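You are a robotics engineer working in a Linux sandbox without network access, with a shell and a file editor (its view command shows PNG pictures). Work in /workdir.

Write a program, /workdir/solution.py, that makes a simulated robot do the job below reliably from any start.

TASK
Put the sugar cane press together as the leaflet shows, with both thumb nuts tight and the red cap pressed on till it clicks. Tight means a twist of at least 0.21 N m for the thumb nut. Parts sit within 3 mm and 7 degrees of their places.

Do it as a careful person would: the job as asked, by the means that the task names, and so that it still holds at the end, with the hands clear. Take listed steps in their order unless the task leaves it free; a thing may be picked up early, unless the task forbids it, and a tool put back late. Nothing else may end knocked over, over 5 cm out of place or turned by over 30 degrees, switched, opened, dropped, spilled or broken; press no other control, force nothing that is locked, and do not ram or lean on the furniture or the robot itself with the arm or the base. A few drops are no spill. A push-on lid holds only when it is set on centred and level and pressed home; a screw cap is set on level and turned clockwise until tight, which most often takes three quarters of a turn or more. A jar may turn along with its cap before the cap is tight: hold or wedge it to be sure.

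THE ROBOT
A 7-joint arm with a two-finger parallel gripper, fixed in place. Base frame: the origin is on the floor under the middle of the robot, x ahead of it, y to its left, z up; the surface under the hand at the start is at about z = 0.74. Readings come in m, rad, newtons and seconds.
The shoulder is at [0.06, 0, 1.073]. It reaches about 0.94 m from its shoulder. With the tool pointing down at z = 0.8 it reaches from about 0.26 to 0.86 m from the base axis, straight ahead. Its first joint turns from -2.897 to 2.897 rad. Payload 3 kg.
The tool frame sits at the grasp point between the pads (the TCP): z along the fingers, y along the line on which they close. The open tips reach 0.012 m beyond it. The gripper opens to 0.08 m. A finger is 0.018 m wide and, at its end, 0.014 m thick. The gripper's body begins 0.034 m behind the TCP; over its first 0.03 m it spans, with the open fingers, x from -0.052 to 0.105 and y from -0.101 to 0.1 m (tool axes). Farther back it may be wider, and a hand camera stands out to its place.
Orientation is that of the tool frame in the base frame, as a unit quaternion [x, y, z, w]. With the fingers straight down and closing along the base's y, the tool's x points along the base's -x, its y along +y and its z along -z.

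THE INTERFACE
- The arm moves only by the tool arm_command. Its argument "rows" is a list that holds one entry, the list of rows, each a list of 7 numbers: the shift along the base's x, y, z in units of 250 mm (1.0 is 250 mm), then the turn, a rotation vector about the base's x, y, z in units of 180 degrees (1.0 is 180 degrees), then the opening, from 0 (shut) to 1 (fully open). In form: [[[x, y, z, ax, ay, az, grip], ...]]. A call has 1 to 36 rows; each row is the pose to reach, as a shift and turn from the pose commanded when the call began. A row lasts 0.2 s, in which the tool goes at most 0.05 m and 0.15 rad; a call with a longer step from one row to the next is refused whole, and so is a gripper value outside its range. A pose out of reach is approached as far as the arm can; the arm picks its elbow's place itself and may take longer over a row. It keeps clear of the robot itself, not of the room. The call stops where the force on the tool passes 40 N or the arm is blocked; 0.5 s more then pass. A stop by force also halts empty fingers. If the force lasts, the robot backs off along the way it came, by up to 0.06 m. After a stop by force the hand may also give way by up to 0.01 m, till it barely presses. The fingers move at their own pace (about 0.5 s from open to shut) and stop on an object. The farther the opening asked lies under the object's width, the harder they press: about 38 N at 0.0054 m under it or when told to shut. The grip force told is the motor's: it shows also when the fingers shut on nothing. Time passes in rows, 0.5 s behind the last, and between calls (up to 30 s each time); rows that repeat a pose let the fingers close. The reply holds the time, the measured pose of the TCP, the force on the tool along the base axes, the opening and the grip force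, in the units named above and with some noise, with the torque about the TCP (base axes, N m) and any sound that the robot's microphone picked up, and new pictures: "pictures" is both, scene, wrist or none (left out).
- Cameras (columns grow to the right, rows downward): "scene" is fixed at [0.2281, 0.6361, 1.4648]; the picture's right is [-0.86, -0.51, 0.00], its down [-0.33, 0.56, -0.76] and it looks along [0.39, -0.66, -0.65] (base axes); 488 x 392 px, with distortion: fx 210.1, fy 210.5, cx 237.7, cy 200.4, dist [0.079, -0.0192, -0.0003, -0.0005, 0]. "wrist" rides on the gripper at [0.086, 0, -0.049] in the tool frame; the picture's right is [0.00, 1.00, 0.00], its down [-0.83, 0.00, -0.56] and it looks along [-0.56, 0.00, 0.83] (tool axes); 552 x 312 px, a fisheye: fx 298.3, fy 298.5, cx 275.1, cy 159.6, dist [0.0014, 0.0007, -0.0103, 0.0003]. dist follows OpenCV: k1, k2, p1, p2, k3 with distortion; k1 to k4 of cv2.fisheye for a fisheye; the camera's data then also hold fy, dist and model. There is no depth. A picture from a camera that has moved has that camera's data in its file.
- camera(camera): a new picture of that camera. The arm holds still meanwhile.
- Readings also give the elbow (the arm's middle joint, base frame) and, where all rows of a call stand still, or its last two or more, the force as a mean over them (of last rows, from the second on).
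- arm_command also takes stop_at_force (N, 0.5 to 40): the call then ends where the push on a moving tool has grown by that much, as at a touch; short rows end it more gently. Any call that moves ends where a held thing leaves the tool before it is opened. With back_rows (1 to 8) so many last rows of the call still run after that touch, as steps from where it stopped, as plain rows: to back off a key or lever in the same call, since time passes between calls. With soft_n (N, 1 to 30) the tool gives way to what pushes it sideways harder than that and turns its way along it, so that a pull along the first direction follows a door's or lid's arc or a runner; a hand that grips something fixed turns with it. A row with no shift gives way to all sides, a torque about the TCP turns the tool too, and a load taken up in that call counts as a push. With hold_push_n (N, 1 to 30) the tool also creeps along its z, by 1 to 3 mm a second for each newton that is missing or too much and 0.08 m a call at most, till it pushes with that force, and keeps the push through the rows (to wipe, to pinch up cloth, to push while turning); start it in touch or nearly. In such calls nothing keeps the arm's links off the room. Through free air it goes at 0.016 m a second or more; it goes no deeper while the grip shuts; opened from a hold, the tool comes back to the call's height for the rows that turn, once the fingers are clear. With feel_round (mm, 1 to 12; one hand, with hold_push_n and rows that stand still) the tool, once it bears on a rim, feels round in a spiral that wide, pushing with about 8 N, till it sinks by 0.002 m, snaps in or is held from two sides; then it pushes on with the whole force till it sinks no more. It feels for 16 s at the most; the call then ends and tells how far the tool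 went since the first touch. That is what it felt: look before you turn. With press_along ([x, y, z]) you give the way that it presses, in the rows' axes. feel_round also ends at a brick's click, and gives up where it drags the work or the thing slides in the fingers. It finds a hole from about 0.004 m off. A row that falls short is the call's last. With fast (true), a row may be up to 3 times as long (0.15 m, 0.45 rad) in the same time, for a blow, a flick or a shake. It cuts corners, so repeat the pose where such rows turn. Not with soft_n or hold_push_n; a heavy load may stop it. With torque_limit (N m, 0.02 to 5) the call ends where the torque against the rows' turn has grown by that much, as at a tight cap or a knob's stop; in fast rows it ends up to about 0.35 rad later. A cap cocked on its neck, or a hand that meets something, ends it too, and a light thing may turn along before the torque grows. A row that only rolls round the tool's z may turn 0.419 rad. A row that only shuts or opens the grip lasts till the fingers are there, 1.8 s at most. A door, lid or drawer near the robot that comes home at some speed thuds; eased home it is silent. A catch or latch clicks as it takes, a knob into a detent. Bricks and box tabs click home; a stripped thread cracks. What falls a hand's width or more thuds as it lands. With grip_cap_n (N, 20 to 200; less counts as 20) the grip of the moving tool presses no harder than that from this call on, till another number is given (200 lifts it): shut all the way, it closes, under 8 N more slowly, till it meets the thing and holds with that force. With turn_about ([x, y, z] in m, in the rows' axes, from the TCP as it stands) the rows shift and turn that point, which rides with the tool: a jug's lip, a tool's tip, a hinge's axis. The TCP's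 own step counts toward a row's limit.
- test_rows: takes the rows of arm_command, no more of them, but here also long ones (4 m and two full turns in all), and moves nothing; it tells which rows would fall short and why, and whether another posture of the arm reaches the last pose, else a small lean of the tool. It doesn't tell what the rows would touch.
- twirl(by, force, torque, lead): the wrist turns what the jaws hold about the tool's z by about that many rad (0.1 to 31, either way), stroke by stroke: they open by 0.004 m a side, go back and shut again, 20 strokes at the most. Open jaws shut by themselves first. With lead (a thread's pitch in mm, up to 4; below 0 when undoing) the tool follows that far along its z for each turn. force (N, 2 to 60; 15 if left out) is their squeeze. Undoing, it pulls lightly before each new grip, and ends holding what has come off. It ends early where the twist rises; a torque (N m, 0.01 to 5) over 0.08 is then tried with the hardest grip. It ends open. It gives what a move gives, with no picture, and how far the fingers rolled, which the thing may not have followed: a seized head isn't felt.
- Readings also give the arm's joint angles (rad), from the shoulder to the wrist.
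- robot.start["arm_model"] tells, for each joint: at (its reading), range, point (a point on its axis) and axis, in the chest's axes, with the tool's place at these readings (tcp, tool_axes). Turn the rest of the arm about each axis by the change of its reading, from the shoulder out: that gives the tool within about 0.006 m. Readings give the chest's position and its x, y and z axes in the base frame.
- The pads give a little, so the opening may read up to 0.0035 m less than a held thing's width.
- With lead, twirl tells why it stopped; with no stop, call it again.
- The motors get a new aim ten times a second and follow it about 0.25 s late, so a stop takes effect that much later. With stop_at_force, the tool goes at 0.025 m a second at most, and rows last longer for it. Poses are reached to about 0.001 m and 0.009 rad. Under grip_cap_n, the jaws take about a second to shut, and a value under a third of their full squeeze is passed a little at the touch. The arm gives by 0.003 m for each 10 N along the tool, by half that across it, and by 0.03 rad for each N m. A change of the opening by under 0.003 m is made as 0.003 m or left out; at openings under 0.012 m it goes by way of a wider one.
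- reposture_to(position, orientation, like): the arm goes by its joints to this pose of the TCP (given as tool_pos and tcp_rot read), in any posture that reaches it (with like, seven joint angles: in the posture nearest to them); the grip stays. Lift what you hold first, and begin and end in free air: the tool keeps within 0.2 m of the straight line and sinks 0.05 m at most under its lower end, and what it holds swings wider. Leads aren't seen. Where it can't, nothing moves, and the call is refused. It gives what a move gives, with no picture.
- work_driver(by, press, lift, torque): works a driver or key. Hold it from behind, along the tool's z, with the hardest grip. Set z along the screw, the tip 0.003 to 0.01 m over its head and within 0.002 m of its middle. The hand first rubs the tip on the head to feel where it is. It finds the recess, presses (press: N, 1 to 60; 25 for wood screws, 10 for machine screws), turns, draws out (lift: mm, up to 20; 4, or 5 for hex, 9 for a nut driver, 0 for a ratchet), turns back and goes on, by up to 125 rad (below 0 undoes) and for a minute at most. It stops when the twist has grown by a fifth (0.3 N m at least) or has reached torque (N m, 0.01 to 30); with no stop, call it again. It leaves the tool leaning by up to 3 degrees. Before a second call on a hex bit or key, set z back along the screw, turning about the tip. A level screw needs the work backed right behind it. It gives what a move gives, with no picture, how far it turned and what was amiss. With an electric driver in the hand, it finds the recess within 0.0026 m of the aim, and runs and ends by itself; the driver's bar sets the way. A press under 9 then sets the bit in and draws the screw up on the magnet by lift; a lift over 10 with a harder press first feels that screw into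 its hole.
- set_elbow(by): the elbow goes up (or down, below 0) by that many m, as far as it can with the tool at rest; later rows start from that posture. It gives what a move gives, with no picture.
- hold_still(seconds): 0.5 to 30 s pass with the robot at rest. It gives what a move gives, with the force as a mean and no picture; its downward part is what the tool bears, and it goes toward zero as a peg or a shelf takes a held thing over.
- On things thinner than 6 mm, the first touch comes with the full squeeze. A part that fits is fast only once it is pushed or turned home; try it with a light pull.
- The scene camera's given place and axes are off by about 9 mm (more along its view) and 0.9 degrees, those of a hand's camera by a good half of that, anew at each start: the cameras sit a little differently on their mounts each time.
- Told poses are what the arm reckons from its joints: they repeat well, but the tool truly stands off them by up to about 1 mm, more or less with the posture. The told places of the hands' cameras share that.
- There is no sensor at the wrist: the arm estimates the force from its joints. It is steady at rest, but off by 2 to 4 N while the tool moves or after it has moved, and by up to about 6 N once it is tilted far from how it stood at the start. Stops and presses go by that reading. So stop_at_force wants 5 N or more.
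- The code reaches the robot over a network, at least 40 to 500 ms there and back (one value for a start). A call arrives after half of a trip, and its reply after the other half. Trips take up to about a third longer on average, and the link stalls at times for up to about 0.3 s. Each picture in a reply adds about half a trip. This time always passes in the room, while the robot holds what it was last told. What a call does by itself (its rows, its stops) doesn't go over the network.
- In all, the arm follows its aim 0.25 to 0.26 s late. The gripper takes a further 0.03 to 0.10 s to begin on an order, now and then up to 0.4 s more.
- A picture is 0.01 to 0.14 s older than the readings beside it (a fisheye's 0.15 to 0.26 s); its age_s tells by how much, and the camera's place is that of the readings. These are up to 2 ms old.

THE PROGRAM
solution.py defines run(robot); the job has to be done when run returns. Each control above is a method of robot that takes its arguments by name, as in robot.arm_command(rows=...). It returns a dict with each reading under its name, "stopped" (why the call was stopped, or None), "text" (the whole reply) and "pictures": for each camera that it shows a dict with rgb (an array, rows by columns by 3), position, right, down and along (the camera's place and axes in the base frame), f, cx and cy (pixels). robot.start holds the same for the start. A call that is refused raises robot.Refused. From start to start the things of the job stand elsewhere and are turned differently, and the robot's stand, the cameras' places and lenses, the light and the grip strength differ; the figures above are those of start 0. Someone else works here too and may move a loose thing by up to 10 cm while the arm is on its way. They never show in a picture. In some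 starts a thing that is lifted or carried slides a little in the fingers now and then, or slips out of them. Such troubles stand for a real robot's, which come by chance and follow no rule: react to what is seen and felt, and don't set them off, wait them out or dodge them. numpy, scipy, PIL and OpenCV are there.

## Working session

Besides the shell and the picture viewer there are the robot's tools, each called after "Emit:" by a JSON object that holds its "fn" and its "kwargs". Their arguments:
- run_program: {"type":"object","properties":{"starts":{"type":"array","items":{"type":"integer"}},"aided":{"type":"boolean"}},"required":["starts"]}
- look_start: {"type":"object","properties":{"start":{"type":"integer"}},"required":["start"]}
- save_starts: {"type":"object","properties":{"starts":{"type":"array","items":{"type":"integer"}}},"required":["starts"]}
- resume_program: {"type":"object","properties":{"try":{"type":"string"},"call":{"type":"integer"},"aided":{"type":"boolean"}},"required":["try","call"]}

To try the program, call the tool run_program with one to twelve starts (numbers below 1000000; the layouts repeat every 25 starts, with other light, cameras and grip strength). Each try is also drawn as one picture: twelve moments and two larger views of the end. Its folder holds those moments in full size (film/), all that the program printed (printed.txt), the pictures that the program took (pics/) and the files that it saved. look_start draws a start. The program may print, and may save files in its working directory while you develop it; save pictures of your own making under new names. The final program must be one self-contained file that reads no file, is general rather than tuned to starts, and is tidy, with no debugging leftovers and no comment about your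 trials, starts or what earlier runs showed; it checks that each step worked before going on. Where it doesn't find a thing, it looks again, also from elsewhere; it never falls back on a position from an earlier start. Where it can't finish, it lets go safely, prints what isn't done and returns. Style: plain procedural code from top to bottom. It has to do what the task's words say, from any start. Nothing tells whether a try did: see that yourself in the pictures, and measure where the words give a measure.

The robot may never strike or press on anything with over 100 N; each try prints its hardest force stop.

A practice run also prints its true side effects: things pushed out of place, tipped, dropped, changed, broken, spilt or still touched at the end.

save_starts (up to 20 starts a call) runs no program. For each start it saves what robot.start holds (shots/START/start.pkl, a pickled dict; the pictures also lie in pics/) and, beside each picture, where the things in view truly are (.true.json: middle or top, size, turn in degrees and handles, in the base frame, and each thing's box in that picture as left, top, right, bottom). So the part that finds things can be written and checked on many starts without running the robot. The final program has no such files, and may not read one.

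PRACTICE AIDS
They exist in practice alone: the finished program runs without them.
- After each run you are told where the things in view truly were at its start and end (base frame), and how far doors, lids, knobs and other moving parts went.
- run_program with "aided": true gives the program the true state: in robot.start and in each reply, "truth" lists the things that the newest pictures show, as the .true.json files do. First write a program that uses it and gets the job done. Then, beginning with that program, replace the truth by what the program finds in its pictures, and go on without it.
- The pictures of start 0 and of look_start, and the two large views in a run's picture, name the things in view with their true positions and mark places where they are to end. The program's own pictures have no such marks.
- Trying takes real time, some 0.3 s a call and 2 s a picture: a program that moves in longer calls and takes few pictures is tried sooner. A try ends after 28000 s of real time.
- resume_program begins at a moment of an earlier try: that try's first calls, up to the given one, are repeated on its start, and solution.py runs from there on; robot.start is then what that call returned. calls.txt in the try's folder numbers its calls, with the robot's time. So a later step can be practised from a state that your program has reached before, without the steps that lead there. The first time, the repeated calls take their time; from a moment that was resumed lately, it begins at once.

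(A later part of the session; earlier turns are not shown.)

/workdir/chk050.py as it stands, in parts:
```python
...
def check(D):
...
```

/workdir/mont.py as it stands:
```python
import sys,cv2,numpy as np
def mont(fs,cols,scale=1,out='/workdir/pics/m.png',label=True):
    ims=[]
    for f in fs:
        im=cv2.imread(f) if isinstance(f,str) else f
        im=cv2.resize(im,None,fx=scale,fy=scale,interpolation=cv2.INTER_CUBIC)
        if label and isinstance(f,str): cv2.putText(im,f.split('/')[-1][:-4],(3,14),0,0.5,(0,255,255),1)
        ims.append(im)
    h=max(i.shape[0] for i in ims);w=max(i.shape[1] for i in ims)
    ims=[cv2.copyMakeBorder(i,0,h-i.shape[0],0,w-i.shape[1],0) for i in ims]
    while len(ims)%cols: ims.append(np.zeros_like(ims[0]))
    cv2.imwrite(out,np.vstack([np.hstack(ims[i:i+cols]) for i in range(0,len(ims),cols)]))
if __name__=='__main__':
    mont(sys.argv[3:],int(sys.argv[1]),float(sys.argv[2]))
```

View /workdir/pics/m202.png

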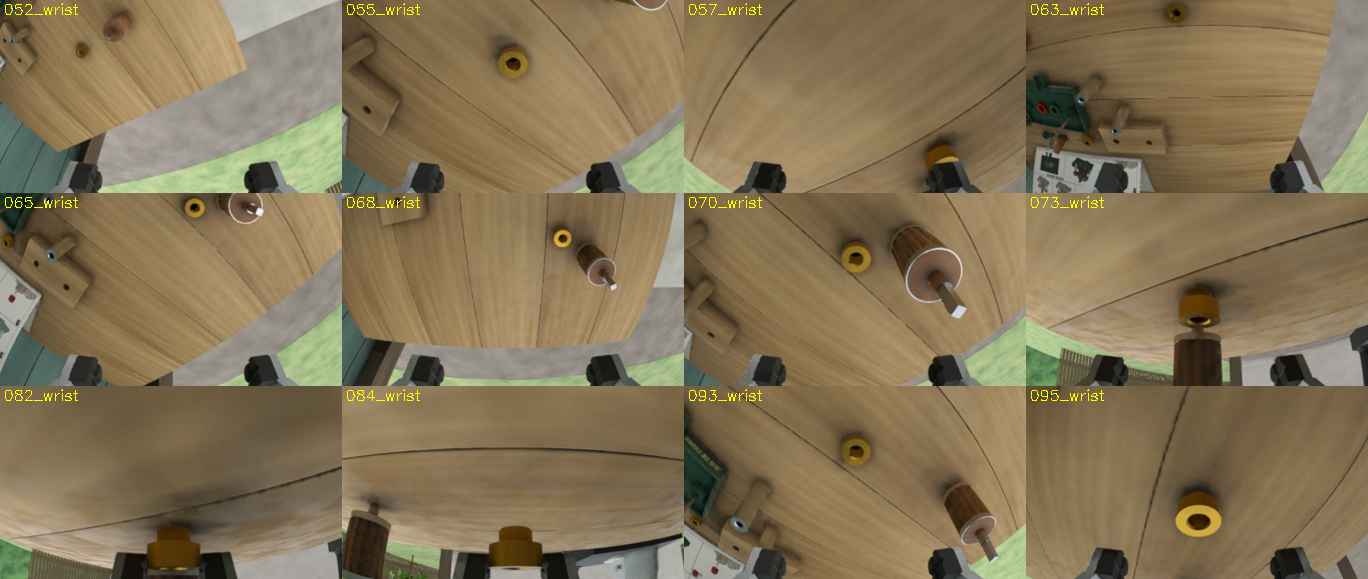

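Emit:
{"fn": "run_program", "kwargs": {"starts": [212,213,214,215,216,217,218,219,220,221,222,223]}}

```text
start 212: the program ran to its end; ended at 1245 s after 439 calls; force stops 0; side effects: none; picture: runs/051_start212/film.png
truly, at the start (base frame, m): cane press base middle [0.634, 0.013, 0.807], turned -84.0 degrees; brass bush middle [0.479, 0.206, 0.75], turned 117.0 degrees; short roller middle [0.77, 0.159, 0.798], turned -169.0 degrees; spacer sleeve middle [0.586, 0.208, 0.776], turned -57.0 degrees; gear wheel middle [0.5, -0.155, 0.752], turned -87.0 degrees; brass bush middle [0.853, 0.374, 0.75], turned -154.0 degrees; drive roller middle [0.79, 0.054, 0.811], turned -112.0 degrees; spacer sleeve middle [0.759, 0.48, 0.776], turned 26.0 degrees; gear wheel middle [0.712, -0.416, 0.752], turned -90.0 degrees; top plate middle [0.563, -0.291, 0.746], turned 167.0 degrees; crank middle [0.749, -0.156, 0.771], turned 172.0 degrees; thumb nut middle [0.771, -0.015, 0.747], turned -83.0 degrees; thumb nut middle [0.756, -0.252, 0.747], turned -73.0 degrees; spindle cap middle [0.58, -0.162, 0.748], turned 84.0 degrees
truly, at the end (base frame, m): cane press base middle [0.634, 0.013, 0.807], turned -84.0 degrees; short roller middle [0.645, 0.038, 0.82], turned 6.0 degrees; spacer sleeve middle [0.64, 0.093, 0.806], turned -62.0 degrees; gear wheel middle [0.646, 0.038, 0.868], turned 6.0 degrees; drive roller middle [0.651, -0.009, 0.833], turned -69.0 degrees; spacer sleeve middle [0.656, -0.066, 0.806], turned -58.0 degrees; gear wheel middle [0.651, -0.01, 0.868], turned 22.0 degrees; top plate middle [0.648, 0.015, 0.848], turned -84.0 degrees; crank middle [0.611, -0.024, 0.909], turned -159.0 degrees; thumb nut middle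 [0.639, 0.094, 0.861], turned 147.0 degrees; thumb nut middle [0.656, -0.065, 0.861], turned 126.0 degrees; spindle cap middle [0.651, -0.009, 0.903], turned 60.0 degrees; cane press leaflet middle [0.94, 0.12, 0.873], turned -90.0 degrees; roller holder middle [0.75, 0.295, 0.753], turned -90.0 degrees
The press is together.

start 213: the program ran to its end; ended at 1195 s after 429 calls; force stops 0; side effects: none; picture: runs/051_start213/film.png
truly, at the start (base frame, m): cane press base middle [0.499, 0.133, 0.807], turned -4.0 degrees; brass bush middle [0.677, 0.085, 0.75], turned -148.0 degrees; short roller middle [0.664, 0.292, 0.798], turned -132.0 degrees; spacer sleeve middle [0.686, 0.484, 0.776], turned 45.0 degrees; gear wheel middle [0.761, -0.301, 0.752], turned 35.0 degrees; brass bush middle [0.557, 0.346, 0.75], turned 12.0 degrees; drive roller middle [0.752, 0.203, 0.811], turned -97.0 degrees; spacer sleeve middle [0.451, 0.31, 0.776], turned 65.0 degrees; gear wheel middle [0.691, -0.179, 0.752], turned -86.0 degrees; top plate middle [0.585, -0.139, 0.746], turned -90.0 degrees; crank middle [0.731, -0.008, 0.771], turned 161.0 degrees; thumb nut middle [0.486, -0.035, 0.747], turned -126.0 degrees; thumb nut middle [0.724, -0.081, 0.747], turned -68.0 degrees; spindle cap middle [0.642, -0.066, 0.748], turned 130.0 degrees
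truly, at the end (base frame, m): cane press base middle [0.499, 0.133, 0.807], turned -4.0 degrees; short roller middle [0.477, 0.149, 0.82], turned -94.0 degrees; spacer sleeve middle [0.58, 0.141, 0.806], turned -19.0 degrees; gear wheel middle [0.524, 0.146, 0.868], turned 11.0 degrees; drive roller middle [0.524, 0.146, 0.833], turned -170.0 degrees; spacer sleeve middle [0.421, 0.153, 0.806], turned 161.0 degrees; gear wheel middle [0.477, 0.149, 0.868], turned -4.0 degrees; top plate middle [0.501, 0.148, 0.848], turned -4.0 degrees; crank middle [0.532, 0.104, 0.91], turned -80.0 degrees; thumb nut middle [0.421, 0.153, 0.861], turned 164.0 degrees; thumb nut middle [0.58, 0.141, 0.861], turned 165.0 degrees; spindle cap middle [0.525, 0.146, 0.903], turned 126.0 degrees; roller holder middle [0.75, 0.345, 0.753], turned -90.0 degrees
The press is together.

start 214: the program ran to its end; ended at 1171 s after 461 calls; force stops 0; side effects: none; picture: runs/051_start214/film.png
truly, at the start (base frame, m): cane press base middle [0.617, 0.041, 0.807], turned -86.0 degrees; brass bush middle [0.843, 0.403, 0.75], turned -25.0 degrees; short roller middle [0.782, 0.073, 0.798], turned -175.0 degrees; spacer sleeve middle [0.561, 0.319, 0.776], turned -100.0 degrees; gear wheel middle [0.468, 0.102, 0.752], turned -113.0 degrees; brass bush middle [0.648, 0.425, 0.75], turned -142.0 degrees; drive roller middle [0.571, 0.43, 0.811], turned -52.0 degrees; spacer sleeve middle [0.716, 0.529, 0.776], turned -167.0 degrees; gear wheel middle [0.774, -0.173, 0.752], turned -102.0 degrees; top plate middle [0.611, -0.283, 0.746], turned -11.0 degrees; crank middle [0.857, -0.296, 0.771], turned 17.0 degrees; thumb nut middle [0.469, -0.295, 0.747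], turned 53.0 degrees; thumb nut middle [0.736, -0.081, 0.747], turned -159.0 degrees; spindle cap middle [0.767, -0.245, 0.748], turned -67.0 degrees
truly, at the end (base frame, m): cane press base middle [0.616, 0.041, 0.807], turned -86.0 degrees; short roller middle [0.629, 0.065, 0.82], turned -87.0 degrees; spacer sleeve middle [0.625, 0.121, 0.806], turned -117.0 degrees; gear wheel middle [0.629, 0.065, 0.868], turned -86.0 degrees; drive roller middle [0.632, 0.018, 0.833], turned -71.0 degrees; spacer sleeve middle [0.635, -0.038, 0.806], turned 96.0 degrees; gear wheel middle [0.632, 0.017, 0.868], turned -71.0 degrees; top plate middle [0.631, 0.042, 0.848], turned 94.0 degrees; crank middle [0.592, 0.004, 0.909], turned -161.0 degrees; thumb nut middle [0.625, 0.122, 0.861], turned 82.0 degrees; thumb nut middle [0.635, -0.038, 0.861], turned -64.0 degrees; spindle cap middle [0.632, 0.018, 0.903], turned -44.0 degrees; cane press leaflet middle [0.939, 0.056, 0.873], turned -88.0 degrees; roller holder middle [0.75, 0.295, 0.753], turned -90.0 degrees
Setback: a move fell short (stopped in row 14: the held thing left the tool; the commanded pose is now the measured one)
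Setback: the gear is not between the pads
Setback: a move fell short (stopped in row 6: the held thing left the tool; the commanded pose is now the measured one)
The press is together.

start 215: the program ran to its end; ended at 1178 s after 394 calls; force stops 0; side effects: none; picture: runs/051_start215/film.png
truly, at the start (base frame, m): cane press base middle [0.636, 0.05, 0.807], turned -90.0 degrees; brass bush middle [0.525, 0.253, 0.75], turned 151.0 degrees; short roller middle [0.714, 0.423, 0.798], turned 85.0 degrees; spacer sleeve middle [0.503, 0.064, 0.776], turned 159.0 degrees; gear wheel middle [0.772, 0.03, 0.752], turned -125.0 degrees; brass bush middle [0.513, 0.006, 0.75], turned -167.0 degrees; drive roller middle [0.572, 0.446, 0.811], turned -144.0 degrees; spacer sleeve middle [0.601, 0.257, 0.776], turned -174.0 degrees; gear wheel middle [0.616, -0.433, 0.752], turned -146.0 degrees; top plate middle [0.372, -0.059, 0.746], turned -138.0 degrees; crank middle [0.784, -0.173, 0.771], turned 17.0 degrees; thumb nut middle [0.743, -0.323, 0.747], turned 31.0 degrees; thumb nut middle [0.592, -0.121, 0.747], turned -114.0 degrees; spindle cap middle [0.771, -0.06, 0.748], turned -58.0 degrees
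truly, at the end (base frame, m): cane press base middle [0.635, 0.05, 0.807], turned -90.0 degrees; short roller middle [0.649, 0.074, 0.82], turned 90.0 degrees; spacer sleeve middle [0.649, 0.13, 0.806], turned -169.0 degrees; gear wheel middle [0.65, 0.027, 0.868], turned -165.0 degrees; drive roller middle [0.65, 0.027, 0.833], turned -165.0 degrees; spacer sleeve middle [0.649, -0.03, 0.806], turned 57.0 degrees; gear wheel middle [0.649, 0.074, 0.868], turned -90.0 degrees; top plate middle [0.649, 0.051, 0.848], turned -90.0 degrees; crank middle [0.609, 0.016, 0.909], turned -165.0 degrees; thumb nut middle [0.65, -0.029, 0.861], turned -93.0 degrees; thumb nut middle [0.649, 0.13, 0.861], turned -130.0 degrees; spindle cap middle [0.65, 0.027, 0.903], turned -107.0 degrees; cane press leaflet middle [0.939, 0.08, 0.873], turned -90.0 degrees; roller holder middle [0.75, 0.295, 0.753], turned -90.0 degrees
Setback: the nut does not show clearly where it was
The press is together.

start 216: the program ran to its end; ended at 1030 s after 384 calls; force stops 0; side effects: none; picture: runs/051_start216/film.png
truly, at the start (base frame, m): cane press base middle [0.656, 0.002, 0.807], turned -87.0 degrees; brass bush middle [0.573, 0.349, 0.75], turned 104.0 degrees; short roller middle [0.903, 0.288, 0.798], turned 1.0 degrees; spacer sleeve middle [0.803, 0.069, 0.776], turned -113.0 degrees; gear wheel middle [0.428, -0.011, 0.752], turned 91.0 degrees; brass bush middle [0.774, -0.009, 0.75], turned 44.0 degrees; drive roller middle [0.505, 0.109, 0.811], turned 94.0 degrees; spacer sleeve middle [0.506, 0.201, 0.776], turned -80.0 degrees; gear wheel middle [0.378, -0.253, 0.752], turned 104.0 degrees; top plate middle [0.597, -0.231, 0.746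], turned 100.0 degrees; crank middle [0.479, -0.355, 0.771], turned -90.0 degrees; thumb nut middle [0.807, -0.238, 0.747], turned -161.0 degrees; thumb nut middle [0.747, -0.29, 0.747], turned -39.0 degrees; spindle cap middle [0.715, -0.155, 0.748], turned 95.0 degrees
truly, at the end (base frame, m): cane press base middle [0.655, 0.002, 0.807], turned -87.0 degrees; short roller middle [0.668, 0.027, 0.82], turned 93.0 degrees; spacer sleeve middle [0.674, -0.077, 0.806], turned -139.0 degrees; gear wheel middle [0.668, 0.027, 0.868], turned 93.0 degrees; drive roller middle [0.671, -0.021, 0.833], turned 108.0 degrees; spacer sleeve middle [0.665, 0.083, 0.806], turned -87.0 degrees; gear wheel middle [0.671, -0.021, 0.868], turned -161.0 degrees; top plate middle [0.67, 0.003, 0.848], turned 93.0 degrees; crank middle [0.63, -0.034, 0.91], turned -162.0 degrees; thumb nut middle [0.674, -0.077, 0.861], turned 127.0 degrees; thumb nut middle [0.665, 0.083, 0.861], turned -38.0 degrees; spindle cap middle [0.671, -0.021, 0.903], turned 27.0 degrees; cane press leaflet middle [0.939, 0.03, 0.873], turned -90.0 degrees; roller holder middle [0.75, 0.245, 0.753], turned -90.0 degrees
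Setback: the nut is not where it was
The press is together.

start 217: the program ran to its end; ended at 1061 s after 374 calls; force stops 0; side effects: none; picture: runs/051_start217/film.png
truly, at the start (base frame, m): cane press base middle [0.582, 0.167, 0.807], turned -15.0 degrees; brass bush middle [0.669, 0.412, 0.75], turned 88.0 degrees; short roller middle [0.747, 0.541, 0.798], turned 28.0 degrees; spacer sleeve middle [0.547, 0.358, 0.776], turned -178.0 degrees; gear wheel middle [0.474, -0.217, 0.752], turned 104.0 degrees; brass bush middle [0.774, 0.177, 0.75], turned -171.0 degrees; drive roller middle [0.437, 0.342, 0.811], turned 175.0 degrees; spacer sleeve middle [0.6, 0.441, 0.776], turned -126.0 degrees; gear wheel middle [0.877, -0.251, 0.752], turned 25.0 degrees; top plate middle [0.583, -0.071, 0.746], turned -62.0 degrees; crank middle [0.756, -0.025, 0.771], turned -59.0 degrees; thumb nut middle [0.729, -0.215, 0.747], turned 1.0 degrees; thumb nut middle [0.613, -0.256, 0.747], turned -70.0 degrees; spindle cap middle [0.675, -0.162, 0.748], turned 161.0 degrees
truly, at the end (base frame, m): cane press base middle [0.582, 0.167, 0.807], turned -15.0 degrees; short roller middle [0.562, 0.187, 0.82], turned 166.0 degrees; spacer sleeve middle [0.508, 0.201, 0.806], turned -91.0 degrees; gear wheel middle [0.562, 0.186, 0.868], turned -104.0 degrees; drive roller middle [0.608, 0.175, 0.833], turned 90.0 degrees; spacer sleeve middle [0.663, 0.161, 0.806], turned 169.0 degrees; gear wheel middle [0.608, 0.175, 0.868], turned 0.0 degrees; top plate middle [0.586, 0.181, 0.848], turned -15.0 degrees; crank middle [0.609, 0.133, 0.91], turned -90.0 degrees; thumb nut middle [0.663, 0.161, 0.861], turned 2.0 degrees; thumb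 nut middle [0.508, 0.201, 0.861], turned -130.0 degrees; spindle cap middle [0.608, 0.175, 0.903], turned -104.0 degrees; cane press leaflet middle [0.931, 0.251, 0.873], turned -90.0 degrees; roller holder middle [0.75, 0.395, 0.753], turned -90.0 degrees
The press is together.

start 218: the program ran to its end; ended at 1093 s after 375 calls; force stops 0; side effects: none; picture: runs/051_start218/film.png
truly, at the start (base frame, m): cane press base middle [0.706, 0.095, 0.807], turned 4.0 degrees; brass bush middle [0.641, 0.407, 0.75], turned -146.0 degrees; short roller middle [0.58, 0.283, 0.798], turned -109.0 degrees; spacer sleeve middle [0.646, 0.485, 0.776], turned -46.0 degrees; gear wheel middle [0.702, -0.038, 0.752], turned -107.0 degrees; brass bush middle [0.538, 0.045, 0.75], turned -148.0 degrees; drive roller middle [0.51, 0.406, 0.811], turned 43.0 degrees; spacer sleeve middle [0.607, 0.359, 0.776], turned 13.0 degrees; gear wheel middle [0.623, -0.228, 0.752], turned 26.0 degrees; top plate middle [0.452, -0.154, 0.746], turned 11.0 degrees; crank middle [0.74, -0.17, 0.771], turned -68.0 degrees; thumb nut middle [0.47, 0.085, 0.747], turned -37.0 degrees; thumb nut middle [0.743, -0.335, 0.747], turned -63.0 degrees; spindle cap middle [0.81, -0.14, 0.748], turned -91.0 degrees
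truly, at the end (base frame, m): cane press base middle [0.706, 0.095, 0.807], turned 4.0 degrees; short roller middle [0.681, 0.108, 0.82], turned -176.0 degrees; spacer sleeve middle [0.784, 0.113, 0.806], turned -102.0 degrees; gear wheel middle [0.728, 0.11, 0.868], turned -161.0 degrees; drive roller middle [0.728, 0.11, 0.833], turned -71.0 degrees; spacer sleeve middle [0.625, 0.103, 0.806], turned -24.0 degrees; gear wheel middle [0.681, 0.107, 0.868], turned -176.0 degrees; top plate middle [0.705, 0.109, 0.848], turned -177.0 degrees; crank middle [0.742, 0.07, 0.91], turned -72.0 degrees; thumb nut middle [0.625, 0.103, 0.861], turned -96.0 degrees; thumb nut middle [0.785, 0.114, 0.861], turned -102.0 degrees; spindle cap middle [0.728, 0.11, 0.903], turned -59.0 degrees; cane press leaflet middle [0.939, 0.13, 0.873], turned -90.0 degrees; roller holder middle [0.75, 0.345, 0.753], turned -90.0 degrees
The press is together.

start 219: the program ran to its end; ended at 1061 s after 410 calls; force stops 0; side effects: none; picture: runs/051_start219/film.png
truly, at the start (base frame, m): cane press base middle [0.522, 0.017, 0.807], turned 178.0 degrees; brass bush middle [0.529, 0.364, 0.75], turned -84.0 degrees; short roller middle [0.624, 0.219, 0.798], turned -84.0 degrees; spacer sleeve middle [0.573, 0.123, 0.776], turned 176.0 degrees; gear wheel middle [0.784, -0.15, 0.752], turned 4.0 degrees; brass bush middle [0.587, 0.282, 0.75], turned -28.0 degrees; drive roller middle [0.769, 0.374, 0.811], turned 35.0 degrees; spacer sleeve middle [0.675, 0.275, 0.776], turned 32.0 degrees; gear wheel middle [0.707, -0.026, 0.752], turned 51.0 degrees; top plate middle [0.648, -0.218, 0.746], turned -113.0 degrees; crank middle [0.764, 0.093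, 0.771], turned 180.0 degrees; thumb nut middle [0.786, -0.295, 0.747], turned -136.0 degrees; thumb nut middle [0.875, -0.213, 0.747], turned 46.0 degrees; spindle cap middle [0.779, -0.242, 0.748], turned -19.0 degrees
truly, at the end (base frame, m): cane press base middle [0.521, 0.017, 0.807], turned 178.0 degrees; short roller middle [0.545, 0.002, 0.82], turned 178.0 degrees; spacer sleeve middle [0.601, 0.0, 0.806], turned -86.0 degrees; gear wheel middle [0.497, 0.004, 0.868], turned 13.0 degrees; drive roller middle [0.497, 0.004, 0.833], turned 13.0 degrees; spacer sleeve middle [0.441, 0.006, 0.806], turned 150.0 degrees; gear wheel middle [0.545, 0.002, 0.868], turned 89.0 degrees; top plate middle [0.521, 0.003, 0.848], turned 178.0 degrees; crank middle [0.488, 0.045, 0.91], turned 103.0 degrees; thumb nut middle [0.601, 0.0, 0.861], turned 140.0 degrees; thumb nut middle [0.441, 0.006, 0.861], turned 21.0 degrees; spindle cap middle [0.497, 0.004, 0.903], turned 20.0 degrees
Setback: a move fell short (stopped in row 4: the held thing left the tool; the commanded pose is now the measured one)
The press is together.

start 220: the program ran to its end; ended at 1260 s after 514 calls; force stops 0; side effects: none; picture: runs/051_start220/film.png
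truly, at the start (base frame, m): cane press base middle [0.634, 0.104, 0.807], turned -88.0 degrees; brass bush middle [0.465, -0.017, 0.75], turned 33.0 degrees; short roller middle [0.52, 0.475, 0.798], turned -150.0 degrees; spacer sleeve middle [0.498, 0.242, 0.776], turned -137.0 degrees; gear wheel middle [0.709, -0.213, 0.752], turned -178.0 degrees; brass bush middle [0.758, 0.159, 0.75], turned -70.0 degrees; drive roller middle [0.643, 0.525, 0.811], turned -110.0 degrees; spacer sleeve middle [0.656, 0.328, 0.776], turned 139.0 degrees; gear wheel middle [0.824, -0.278, 0.752], turned 50.0 degrees; top plate middle [0.433, -0.251, 0.746], turned -141.0 degrees; crank middle [0.778, -0.036, 0.771], turned -130.0 degrees; thumb nut middle [0.476, -0.111, 0.747], turned 73.0 degrees; thumb nut middle [0.58, -0.263, 0.747], turned -82.0 degrees; spindle cap middle [0.655, -0.064, 0.748], turned -38.0 degrees
truly, at the end (base frame, m): cane press base middle [0.633, 0.104, 0.807], turned -88.0 degrees; short roller middle [0.647, 0.128, 0.82], turned -178.0 degrees; spacer sleeve middle [0.645, 0.183, 0.806], turned -145.0 degrees; gear wheel middle [0.647, 0.128, 0.868], turned -88.0 degrees; drive roller middle [0.648, 0.08, 0.833], turned -73.0 degrees; spacer sleeve middle [0.65, 0.024, 0.806], turned 154.0 degrees; gear wheel middle [0.649, 0.079, 0.868], turned -163.0 degrees; top plate middle [0.648, 0.104, 0.848], turned -88.0 degrees; crank middle [0.608, 0.068, 0.909], turned -163.0 degrees; thumb nut middle [0.645, 0.184, 0.861], turned 85.0 degrees; thumb nut middle [0.649, 0.024, 0.861], turned -122.0 degrees; spindle cap middle [0.648, 0.08, 0.903], turned -67.0 degrees; cane press leaflet middle [0.945, 0.164, 0.873], turned -89.0 degrees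; roller holder middle [0.75, 0.345, 0.753], turned -90.0 degrees
Setback: the bush is not where it was
Setback: a move fell short (stopped in row 4: the held thing left the tool; the commanded pose is now the measured one)
Setback: a move fell short (stopped in row 9: the held thing left the tool; the commanded pose is now the measured one)
Setback: a move fell short (stopped in row 5: the held thing left the tool; the commanded pose is now the measured one)
Setback: a move fell short (stopped in row 5: the held thing left the tool; the commanded pose is now the measured one)
Setback: a move fell short (stopped in row 2: the force on the tool changed by as much as was asked; the commanded pose now lies on the row's line, as far along as the tool got)
The press is together.

start 221: the program ran to its end; ended at 1108 s after 397 calls; force stops 0; side effects: none; picture: runs/051_start221/film.png
truly, at the start (base frame, m): cane press base middle [0.638, 0.098, 0.807], turned -94.0 degrees; brass bush middle [0.71, -0.052, 0.75], turned 148.0 degrees; short roller middle [0.827, 0.466, 0.798], turned 108.0 degrees; spacer sleeve middle [0.727, 0.24, 0.776], turned 12.0 degrees; gear wheel middle [0.817, -0.244, 0.752], turned 161.0 degrees; brass bush middle [0.58, 0.379, 0.75], turned -35.0 degrees; drive roller middle [0.677, 0.571, 0.811], turned -141.0 degrees; spacer sleeve middle [0.483, 0.345, 0.776], turned -20.0 degrees; gear wheel middle [0.794, 0.074, 0.752], turned -94.0 degrees; top plate middle [0.448, 0.044, 0.746], turned -76.0 degrees; crank middle [0.732, -0.143, 0.771], turned 174.0 degrees; thumb nut middle [0.542, -0.058, 0.747], turned 17.0 degrees; thumb nut middle [0.807, -0.072, 0.747], turned 151.0 degrees; spindle cap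 middle [0.627, -0.224, 0.748], turned 86.0 degrees
truly, at the end (base frame, m): cane press base middle [0.637, 0.098, 0.807], turned -94.0 degrees; short roller middle [0.653, 0.121, 0.82], turned -94.0 degrees; spacer sleeve middle [0.645, 0.017, 0.806], turned 58.0 degrees; gear wheel middle [0.649, 0.073, 0.868], turned -168.0 degrees; drive roller middle [0.649, 0.073, 0.833], turned -79.0 degrees; gear wheel middle [0.653, 0.121, 0.868], turned -4.0 degrees; top plate middle [0.651, 0.097, 0.848], turned -94.0 degrees; crank middle [0.607, 0.066, 0.91], turned -170.0 degrees; thumb nut middle [0.657, 0.177, 0.861], turned 39.0 degrees; thumb nut middle [0.645, 0.017, 0.861], turned 177.0 degrees; spindle cap middle [0.649, 0.073, 0.903], turned 112.0 degrees; cane press leaflet middle [0.939, 0.13, 0.873], turned -90.0 degrees; roller holder middle [0.75, 0.345, 0.753], turned -90.0 degrees
Setback: a move fell short (stopped in row 5: the held thing left the tool; the commanded pose is now the measured one)
Setback: a move fell short (stopped in row 4: the held thing left the tool; the commanded pose is now the measured one)
The press is together.

start 222: the program ran to its end; ended at 1325 s after 436 calls; force stops 0; side effects: none; picture: runs/051_start222/film.png
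truly, at the start (base frame, m): cane press base middle [0.727, 0.033, 0.807], turned 106.0 degrees; brass bush middle [0.638, 0.268, 0.75], turned -77.0 degrees; short roller middle [0.562, 0.169, 0.798], turned -74.0 degrees; spacer sleeve middle [0.759, 0.372, 0.776], turned -30.0 degrees; gear wheel middle [0.565, -0.055, 0.752], turned 178.0 degrees; brass bush middle [0.577, 0.05, 0.75], turned -117.0 degrees; drive roller middle [0.652, 0.34, 0.811], turned 89.0 degrees; spacer sleeve middle [0.416, 0.108, 0.776], turned -32.0 degrees; gear wheel middle [0.755, -0.168, 0.752], turned -57.0 degrees; top plate middle [0.55, -0.44, 0.746], turned 85.0 degrees; crank middle [0.507, -0.186, 0.771], turned -155.0 degrees; thumb nut middle [0.718, -0.454, 0.747], turned 83.0 degrees; thumb nut middle [0.851, -0.355, 0.747], turned 87.0 degrees; spindle cap middle [0.619, -0.355, 0.748], turned -41.0 degrees
truly, at the end (base frame, m): cane press base middle [0.727, 0.033, 0.807], turned 106.0 degrees; short roller middle [0.721, 0.005, 0.82], turned -74.0 degrees; spacer sleeve middle [0.692, 0.106, 0.806], turned -34.0 degrees; gear wheel middle [0.721, 0.005, 0.868], turned 106.0 degrees; drive roller middle [0.708, 0.052, 0.833], turned -150.0 degrees; spacer sleeve middle [0.735, -0.047, 0.806], turned -137.0 degrees; gear wheel middle [0.708, 0.053, 0.868], turned -60.0 degrees; top plate middle [0.714, 0.029, 0.848], turned -74.0 degrees; crank middle [0.745, 0.073, 0.91], turned 30.0 degrees; thumb nut middle [0.736, -0.048, 0.861], turned -175.0 degrees; thumb nut middle [0.692, 0.106, 0.861], turned -32.0 degrees; spindle cap middle [0.708, 0.052, 0.903], turned 16.0 degrees; cane press leaflet middle [0.939, 0.03, 0.873], turned -90.0 degrees; roller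 holder middle [0.75, 0.245, 0.753], turned -90.0 degrees
Setback: a move fell short (None)
The press is together.

start 223: the program ran to its end; ended at 1986 s after 775 calls; force stops 0; side effects: none; picture: runs/051_start223/film.png
truly, at the start (base frame, m): cane press base middle [0.501, 0.151, 0.807], turned -179.0 degrees; brass bush middle [0.601, 0.436, 0.75], turned -150.0 degrees; short roller middle [0.652, 0.282, 0.798], turned 61.0 degrees; spacer sleeve middle [0.671, 0.143, 0.776], turned 141.0 degrees; gear wheel middle [0.769, 0.012, 0.752], turned -64.0 degrees; brass bush middle [0.447, 0.284, 0.75], turned 148.0 degrees; drive roller middle [0.785, 0.474, 0.811], turned -25.0 degrees; spacer sleeve middle [0.583, 0.337, 0.776], turned 79.0 degrees; gear wheel middle [0.493, -0.242, 0.752], turned 92.0 degrees; top plate middle [0.583, -0.364, 0.746], turned -147.0 degrees; crank middle [0.861, -0.134, 0.771], turned -158.0 degrees; thumb nut middle [0.511, -0.006, 0.747], turned -43.0 degrees; thumb nut middle [0.902, -0.201, 0.747], turned 12.0 degrees; spindle cap middle [0.569, -0.008, 0.748], turned 92.0 degrees
truly, at the end (base frame, m): cane press base middle [0.501, 0.151, 0.807], turned -178.0 degrees; short roller middle [0.526, 0.137, 0.82], turned 2.0 degrees; spacer sleeve middle [0.422, 0.134, 0.806], turned -154.0 degrees; gear wheel middle [0.478, 0.137, 0.868], turned 107.0 degrees; drive roller middle [0.478, 0.137, 0.833], turned -163.0 degrees; spacer sleeve middle [0.581, 0.14, 0.806], turned 31.0 degrees; gear wheel middle [0.526, 0.138, 0.868], turned 91.0 degrees; top plate middle [0.502, 0.137, 0.848], turned -179.0 degrees; crank middle [0.466, 0.178, 0.909], turned 107.0 degrees; thumb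 nut middle [0.582, 0.139, 0.861], turned -175.0 degrees; thumb nut middle [0.422, 0.135, 0.861], turned 88.0 degrees; spindle cap middle [0.478, 0.137, 0.903], turned 114.0 degrees
Setback: a move fell short (stopped in row 4: the held thing left the tool; the commanded pose is now the measured one)
Setback: the short roller does not show in its seat
Setback: the short roller does not go in
Setback: a move fell short (stopped in row 7: the held thing left the tool; the commanded pose is now the measured one)
Setback: a move fell short (stopped in row 4: the held thing left the tool; the commanded pose is now the measured one)
Setback: a move fell short (stopped in row 10: the held thing left the tool; the commanded pose is now the measured one)
Setback: a move fell short (stopped in row 4: the held thing left the tool; the commanded pose is now the measured one)
The press is together.
```

```bash
cd /workdir && cat > chk051.py <<'EOF'
import numpy as np, chk050
a=np.radians(-75); chk050.W['crank']=(24+42.5*np.cos(a),42.5*np.sin(a),909.5,-75,360)
K=('short','drive','plate','gs','gd','crank','n1','n2','cap')
R={
212:((.634,.013,-84),[(.645,.038,.82,6),(.651,-.009,.833,-69),(.648,.015,.848,-84),(.646,.038,.868,6),(.651,-.01,.868,22),(.611,-.024,.909,-159),(.639,.094,.861,0),(.656,-.065,.861,0),(.651,-.009,.903,0)]),
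213:((.499,.133,-4),[(.477,.149,.82,-94),(.524,.146,.833,-170),(.501,.148,.848,-4),(.477,.149,.868,-4),(.524,.146,.868,11),(.532,.104,.91,-80),(.421,.153,.861,0),(.58,.141,.861,0),(.525,.146,.903,0)]),
214:((.616,.041,-86),[(.629,.065,.82,-87),(.632,.018,.833,-71),(.631,.042,.848,94),(.629,.065,.868,-86),(.632,.017,.868,-71),(.592,.004,.909,-161),(.625,.122,.861,0),(.635,-.038,.861,0),(.632,.018,.903,0)]),
215:((.635,.05,-90),[(.649,.074,.82,90),(.65,.027,.833,-165),(.649,.051,.848,-90),(.649,.074,.868,-90),(.65,.027,.868,-165),(.609,.016,.909,-165),(.649,.13,.861,0),(.65,-.029,.861,0),(.65,.027,.903,0)]),
216:((.655,.002,-87),[(.668,.027,.82,93),(.671,-.021,.833,108),(.67,.003,.848,93),(.668,.027,.868,93),(.671,-.021,.868,-161),(.63,-.034,.91,-162),(.665,.083,.861,0),(.674,-.077,.861,0),(.671,-.021,.903,0)]),
217:((.582,.167,-15),[(.562,.187,.82,166),(.608,.175,.833,90),(.586,.181,.848,-15),(.562,.186,.868,-104),(.608,.175,.868,0),(.609,.133,.91,-90),(.508,.201,.861,0),(.663,.161,.861,0),(.608,.175,.903,0)]),
218:((.706,.095,4),[(.681,.108,.82,-176),(.728,.11,.833,-71),(.705,.109,.848,-177),(.681,.107,.868,-176),(.728,.11,.868,-161),(.742,.07,.91,-72),(.625,.103,.861,0),(.785,.114,.861,0),(.728,.11,.903,0)]),
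219:((.521,.017,178),[(.545,.002,.82,178),(.497,.004,.833,13),(.521,.003,.848,178),(.545,.002,.868,89),(.497,.004,.868,13),(.488,.045,.91,103),(.601,0,.861,0),(.441,.006,.861,0),(.497,.004,.903,0)]),
220:((.633,.104,-88),[(.647,.128,.82,-178),(.648,.08,.833,-73),(.648,.104,.848,-88),(.647,.128,.868,-88),(.649,.079,.868,-163),(.608,.068,.909,-163),(.645,.184,.861,0),(.649,.024,.861,0),(.648,.08,.903,0)]),
221:((.637,.098,-94),[(.653,.121,.82,-94),(.649,.073,.833,-79),(.651,.097,.848,-94),(.653,.121,.868,-4),(.649,.073,.868,-168),(.607,.066,.91,-170),(.657,.177,.861,0),(.645,.017,.861,0),(.649,.073,.903,0)]),
222:((.727,.033,106),[(.721,.005,.82,-74),(.708,.052,.833,-150),(.714,.029,.848,-74),(.721,.005,.868,106),(.708,.053,.868,-60),(.745,.073,.91,30),(.736,-.048,.861,0),(.692,.106,.861,0),(.708,.052,.903,0)]),
223:((.501,.151,-178),[(.526,.137,.82,2),(.478,.137,.833,-163),(.502,.137,.848,-179),(.526,.138,.868,91),(.478,.137,.868,107),(.466,.178,.909,107),(.582,.139,.861,0),(.422,.135,.861,0),(.478,.137,.903,0)]),
}
chk050.check({s:(b,dict(zip(K,p))) for s,(b,p) in R.items()})
EOF
python3 chk051.py
echo "slip-outs per run:"; grep -c "left the tool\|left the fingers" runs/05[01]_start*/printed.txt | grep -v ":0"
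cmp solution.py runs/051_start223/solution.py && cmp solution.py runs/050_start200/solution.py && echo "solution.py is the file that was run"
grep -n "open(\|truth\|pickle\|imwrite\|imread" solution.py; grep -n "print(" solution.py
python3 - <<'EOF'
import glob,os
from mont import mont
fs=[f for f in sorted(glob.glob('runs/051_start223/pics/*wrist.png')) if int(os.path.basename(f)[:3])>=55]
print(len(fs))
mont(fs[:80],10,0.29,'/workdir/pics/m223a.png')
mont(fs[80:],10,0.29,'/workdir/pics/m223b.png')
EOF
```

```text
212 worst 0.8 mm (crank), 1 deg
213 worst 1.5 mm (plate), 1 deg
214 worst 1.2 mm (short), 1 deg
215 worst 1.5 mm (crank), 0 deg
216 worst 1.1 mm (plate), 1 deg
217 worst 1.3 mm (crank), 1 deg
218 worst 1.2 mm (drive), 1 deg
219 worst 1.2 mm (crank), 1 deg
220 worst 1.9 mm (gd), 0 deg
221 worst 1.3 mm (crank), 1 deg
222 worst 2.0 mm (crank), 1 deg
223 worst 1.6 mm (crank), 1 deg
slip-outs per run:
runs/050_start202/printed.txt:1
runs/050_start203/printed.txt:1
runs/050_start205/printed.txt:1
runs/050_start207/printed.txt:1
runs/051_start214/printed.txt:2
runs/051_start219/printed.txt:1
runs/051_start220/printed.txt:4
runs/051_start221/printed.txt:2
runs/051_start223/printed.txt:5
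solution.py is the file that was run
1853:            print("Setback:", error.args[0])
1859:        print("Setback while letting go:", error.args[0])
1861:    print("Not done: " + ", ".join(left) if left else "The press is together.")
199
```

View /workdir/runs/051_start223/film.png

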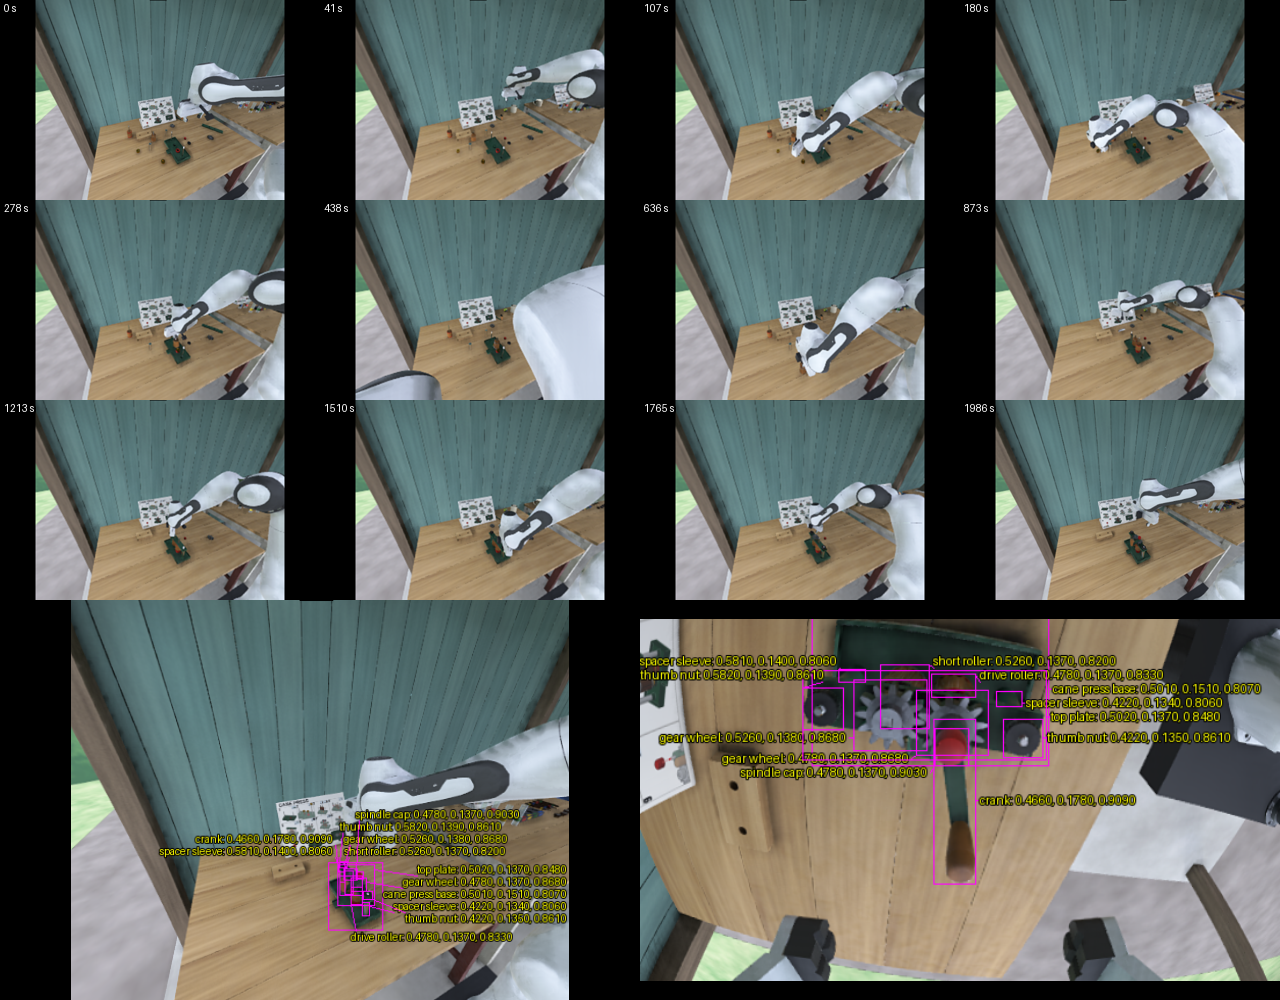

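View /workdir/pics/m223a.png

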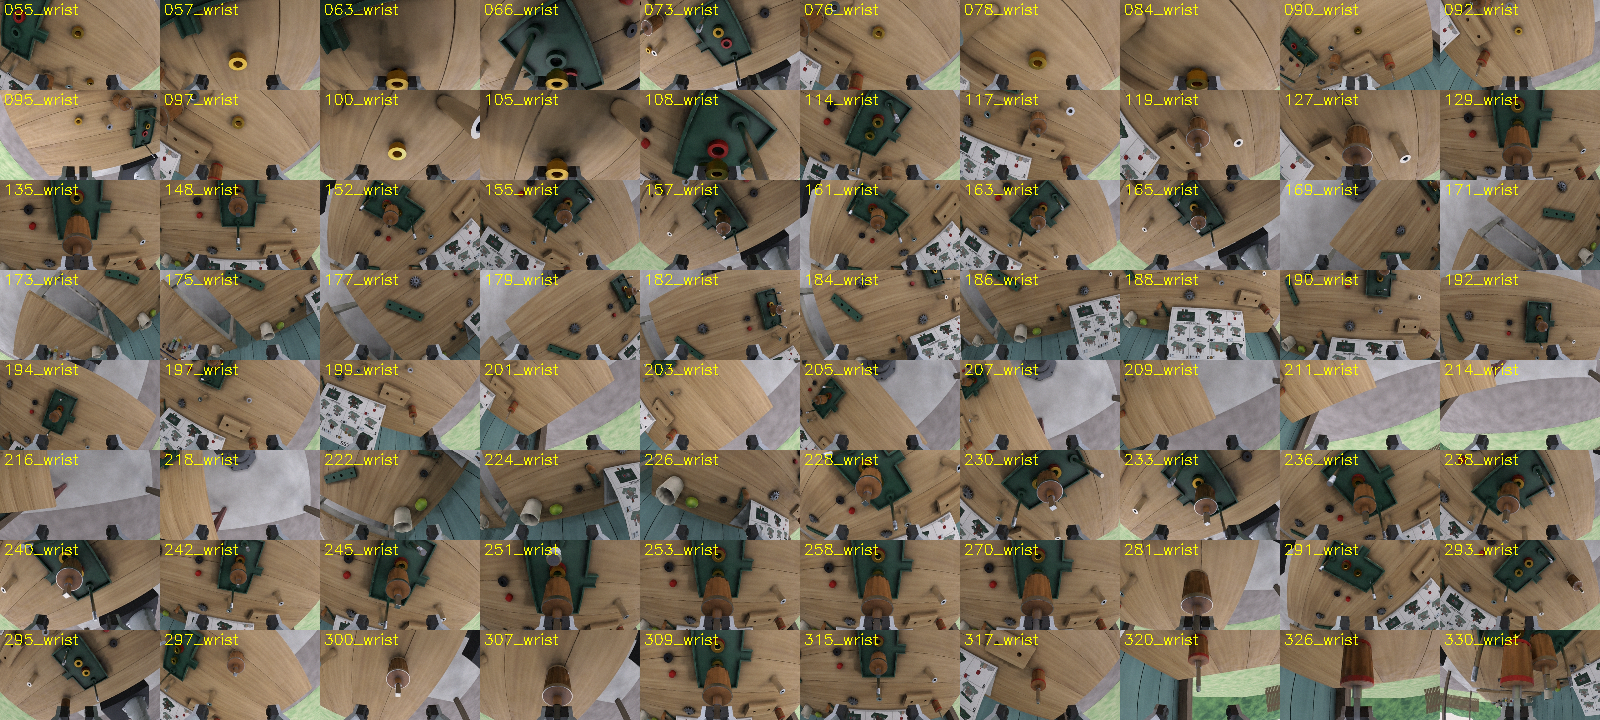

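```bash
cd /workdir && python3 - <<'EOF'
from mont import mont
mont([f'runs/051_start223/pics/{n:03d}_wrist.png' for n in (127,129,135,148,228,230,251,253,270,307,309,315)],3,0.85,'/workdir/pics/m223c.png')
EOF
for f in runs/05[01]_start*/printed.txt; do tail -1 $f; done | sort | uniq -c
cat runs/05[01]_start*/printed.txt | grep Setback | sed 's/stopped in row [0-9]*: //' | cut -c1-100 | sort | uniq -c | sort -rn
```

```text
     24 The press is together.
     18 Setback: a move fell short (the held thing left the tool; the commanded pose is now the measured one
      2 Setback: the plate is not where it was
      2 Setback: the nut does not show clearly where it was
      2 Setback: the bush is not where it was
      2 Setback: a move fell short (the force on the tool changed by as much as was asked; the commanded pos
      1 Setback: the short roller does not show in its seat
      1 Setback: the short roller does not go in
      1 Setback: the plate does not go in
      1 Setback: the nut is not where it was
      1 Setback: the nut does not show in its seat
      1 Setback: the gear is not between the pads
      1 Setback: a move fell short (None)
```

View /workdir/pics/m223c.png

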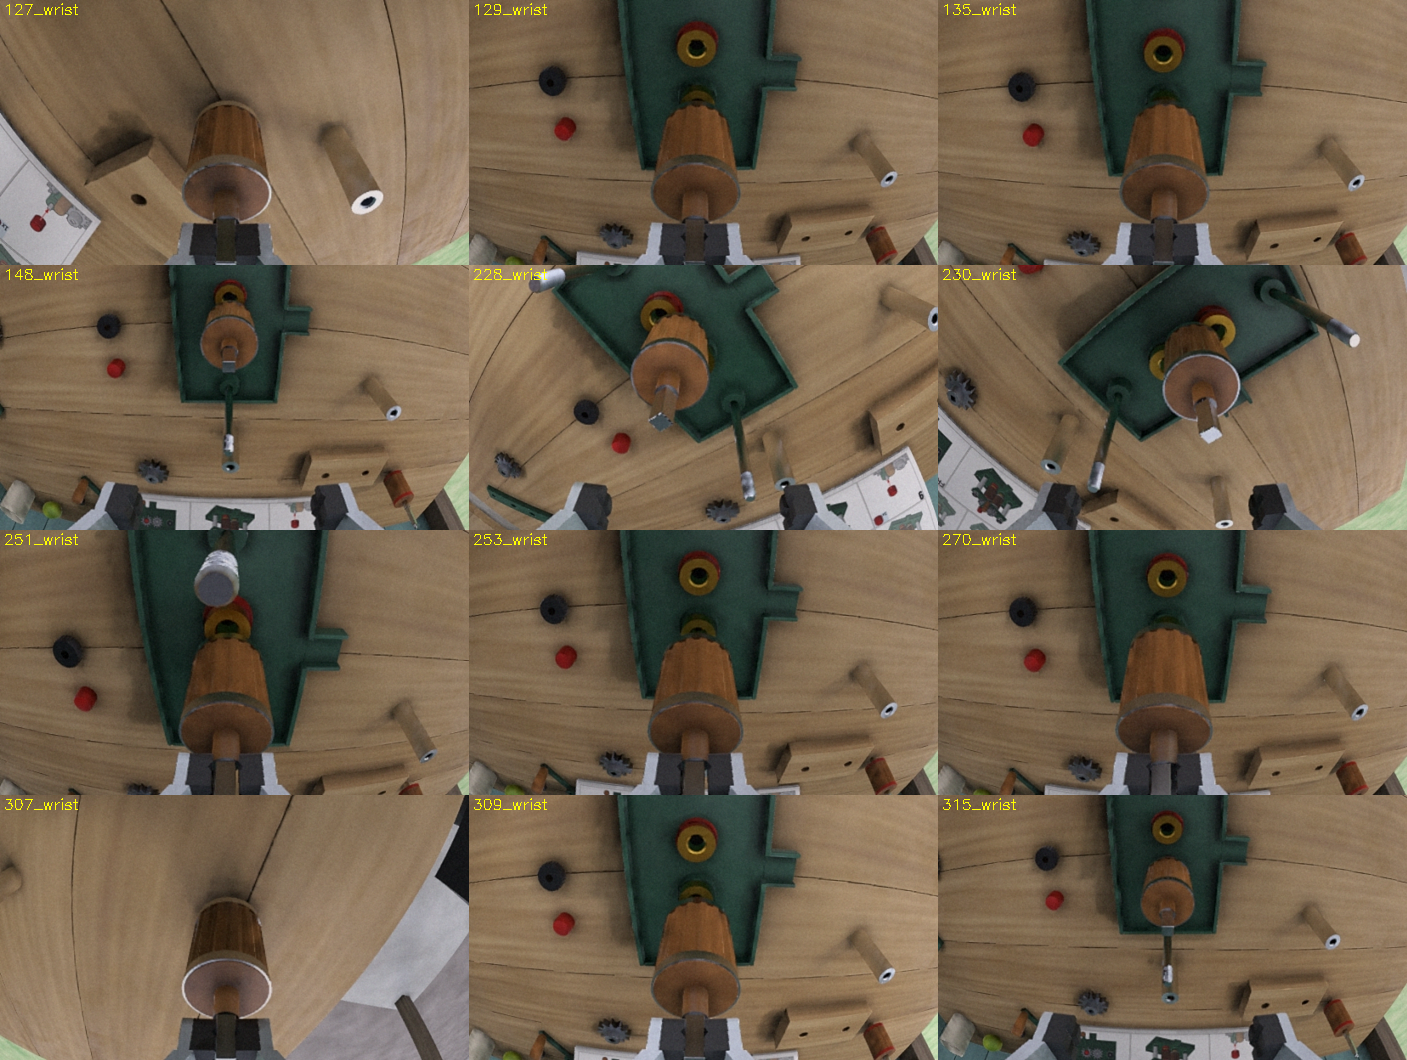

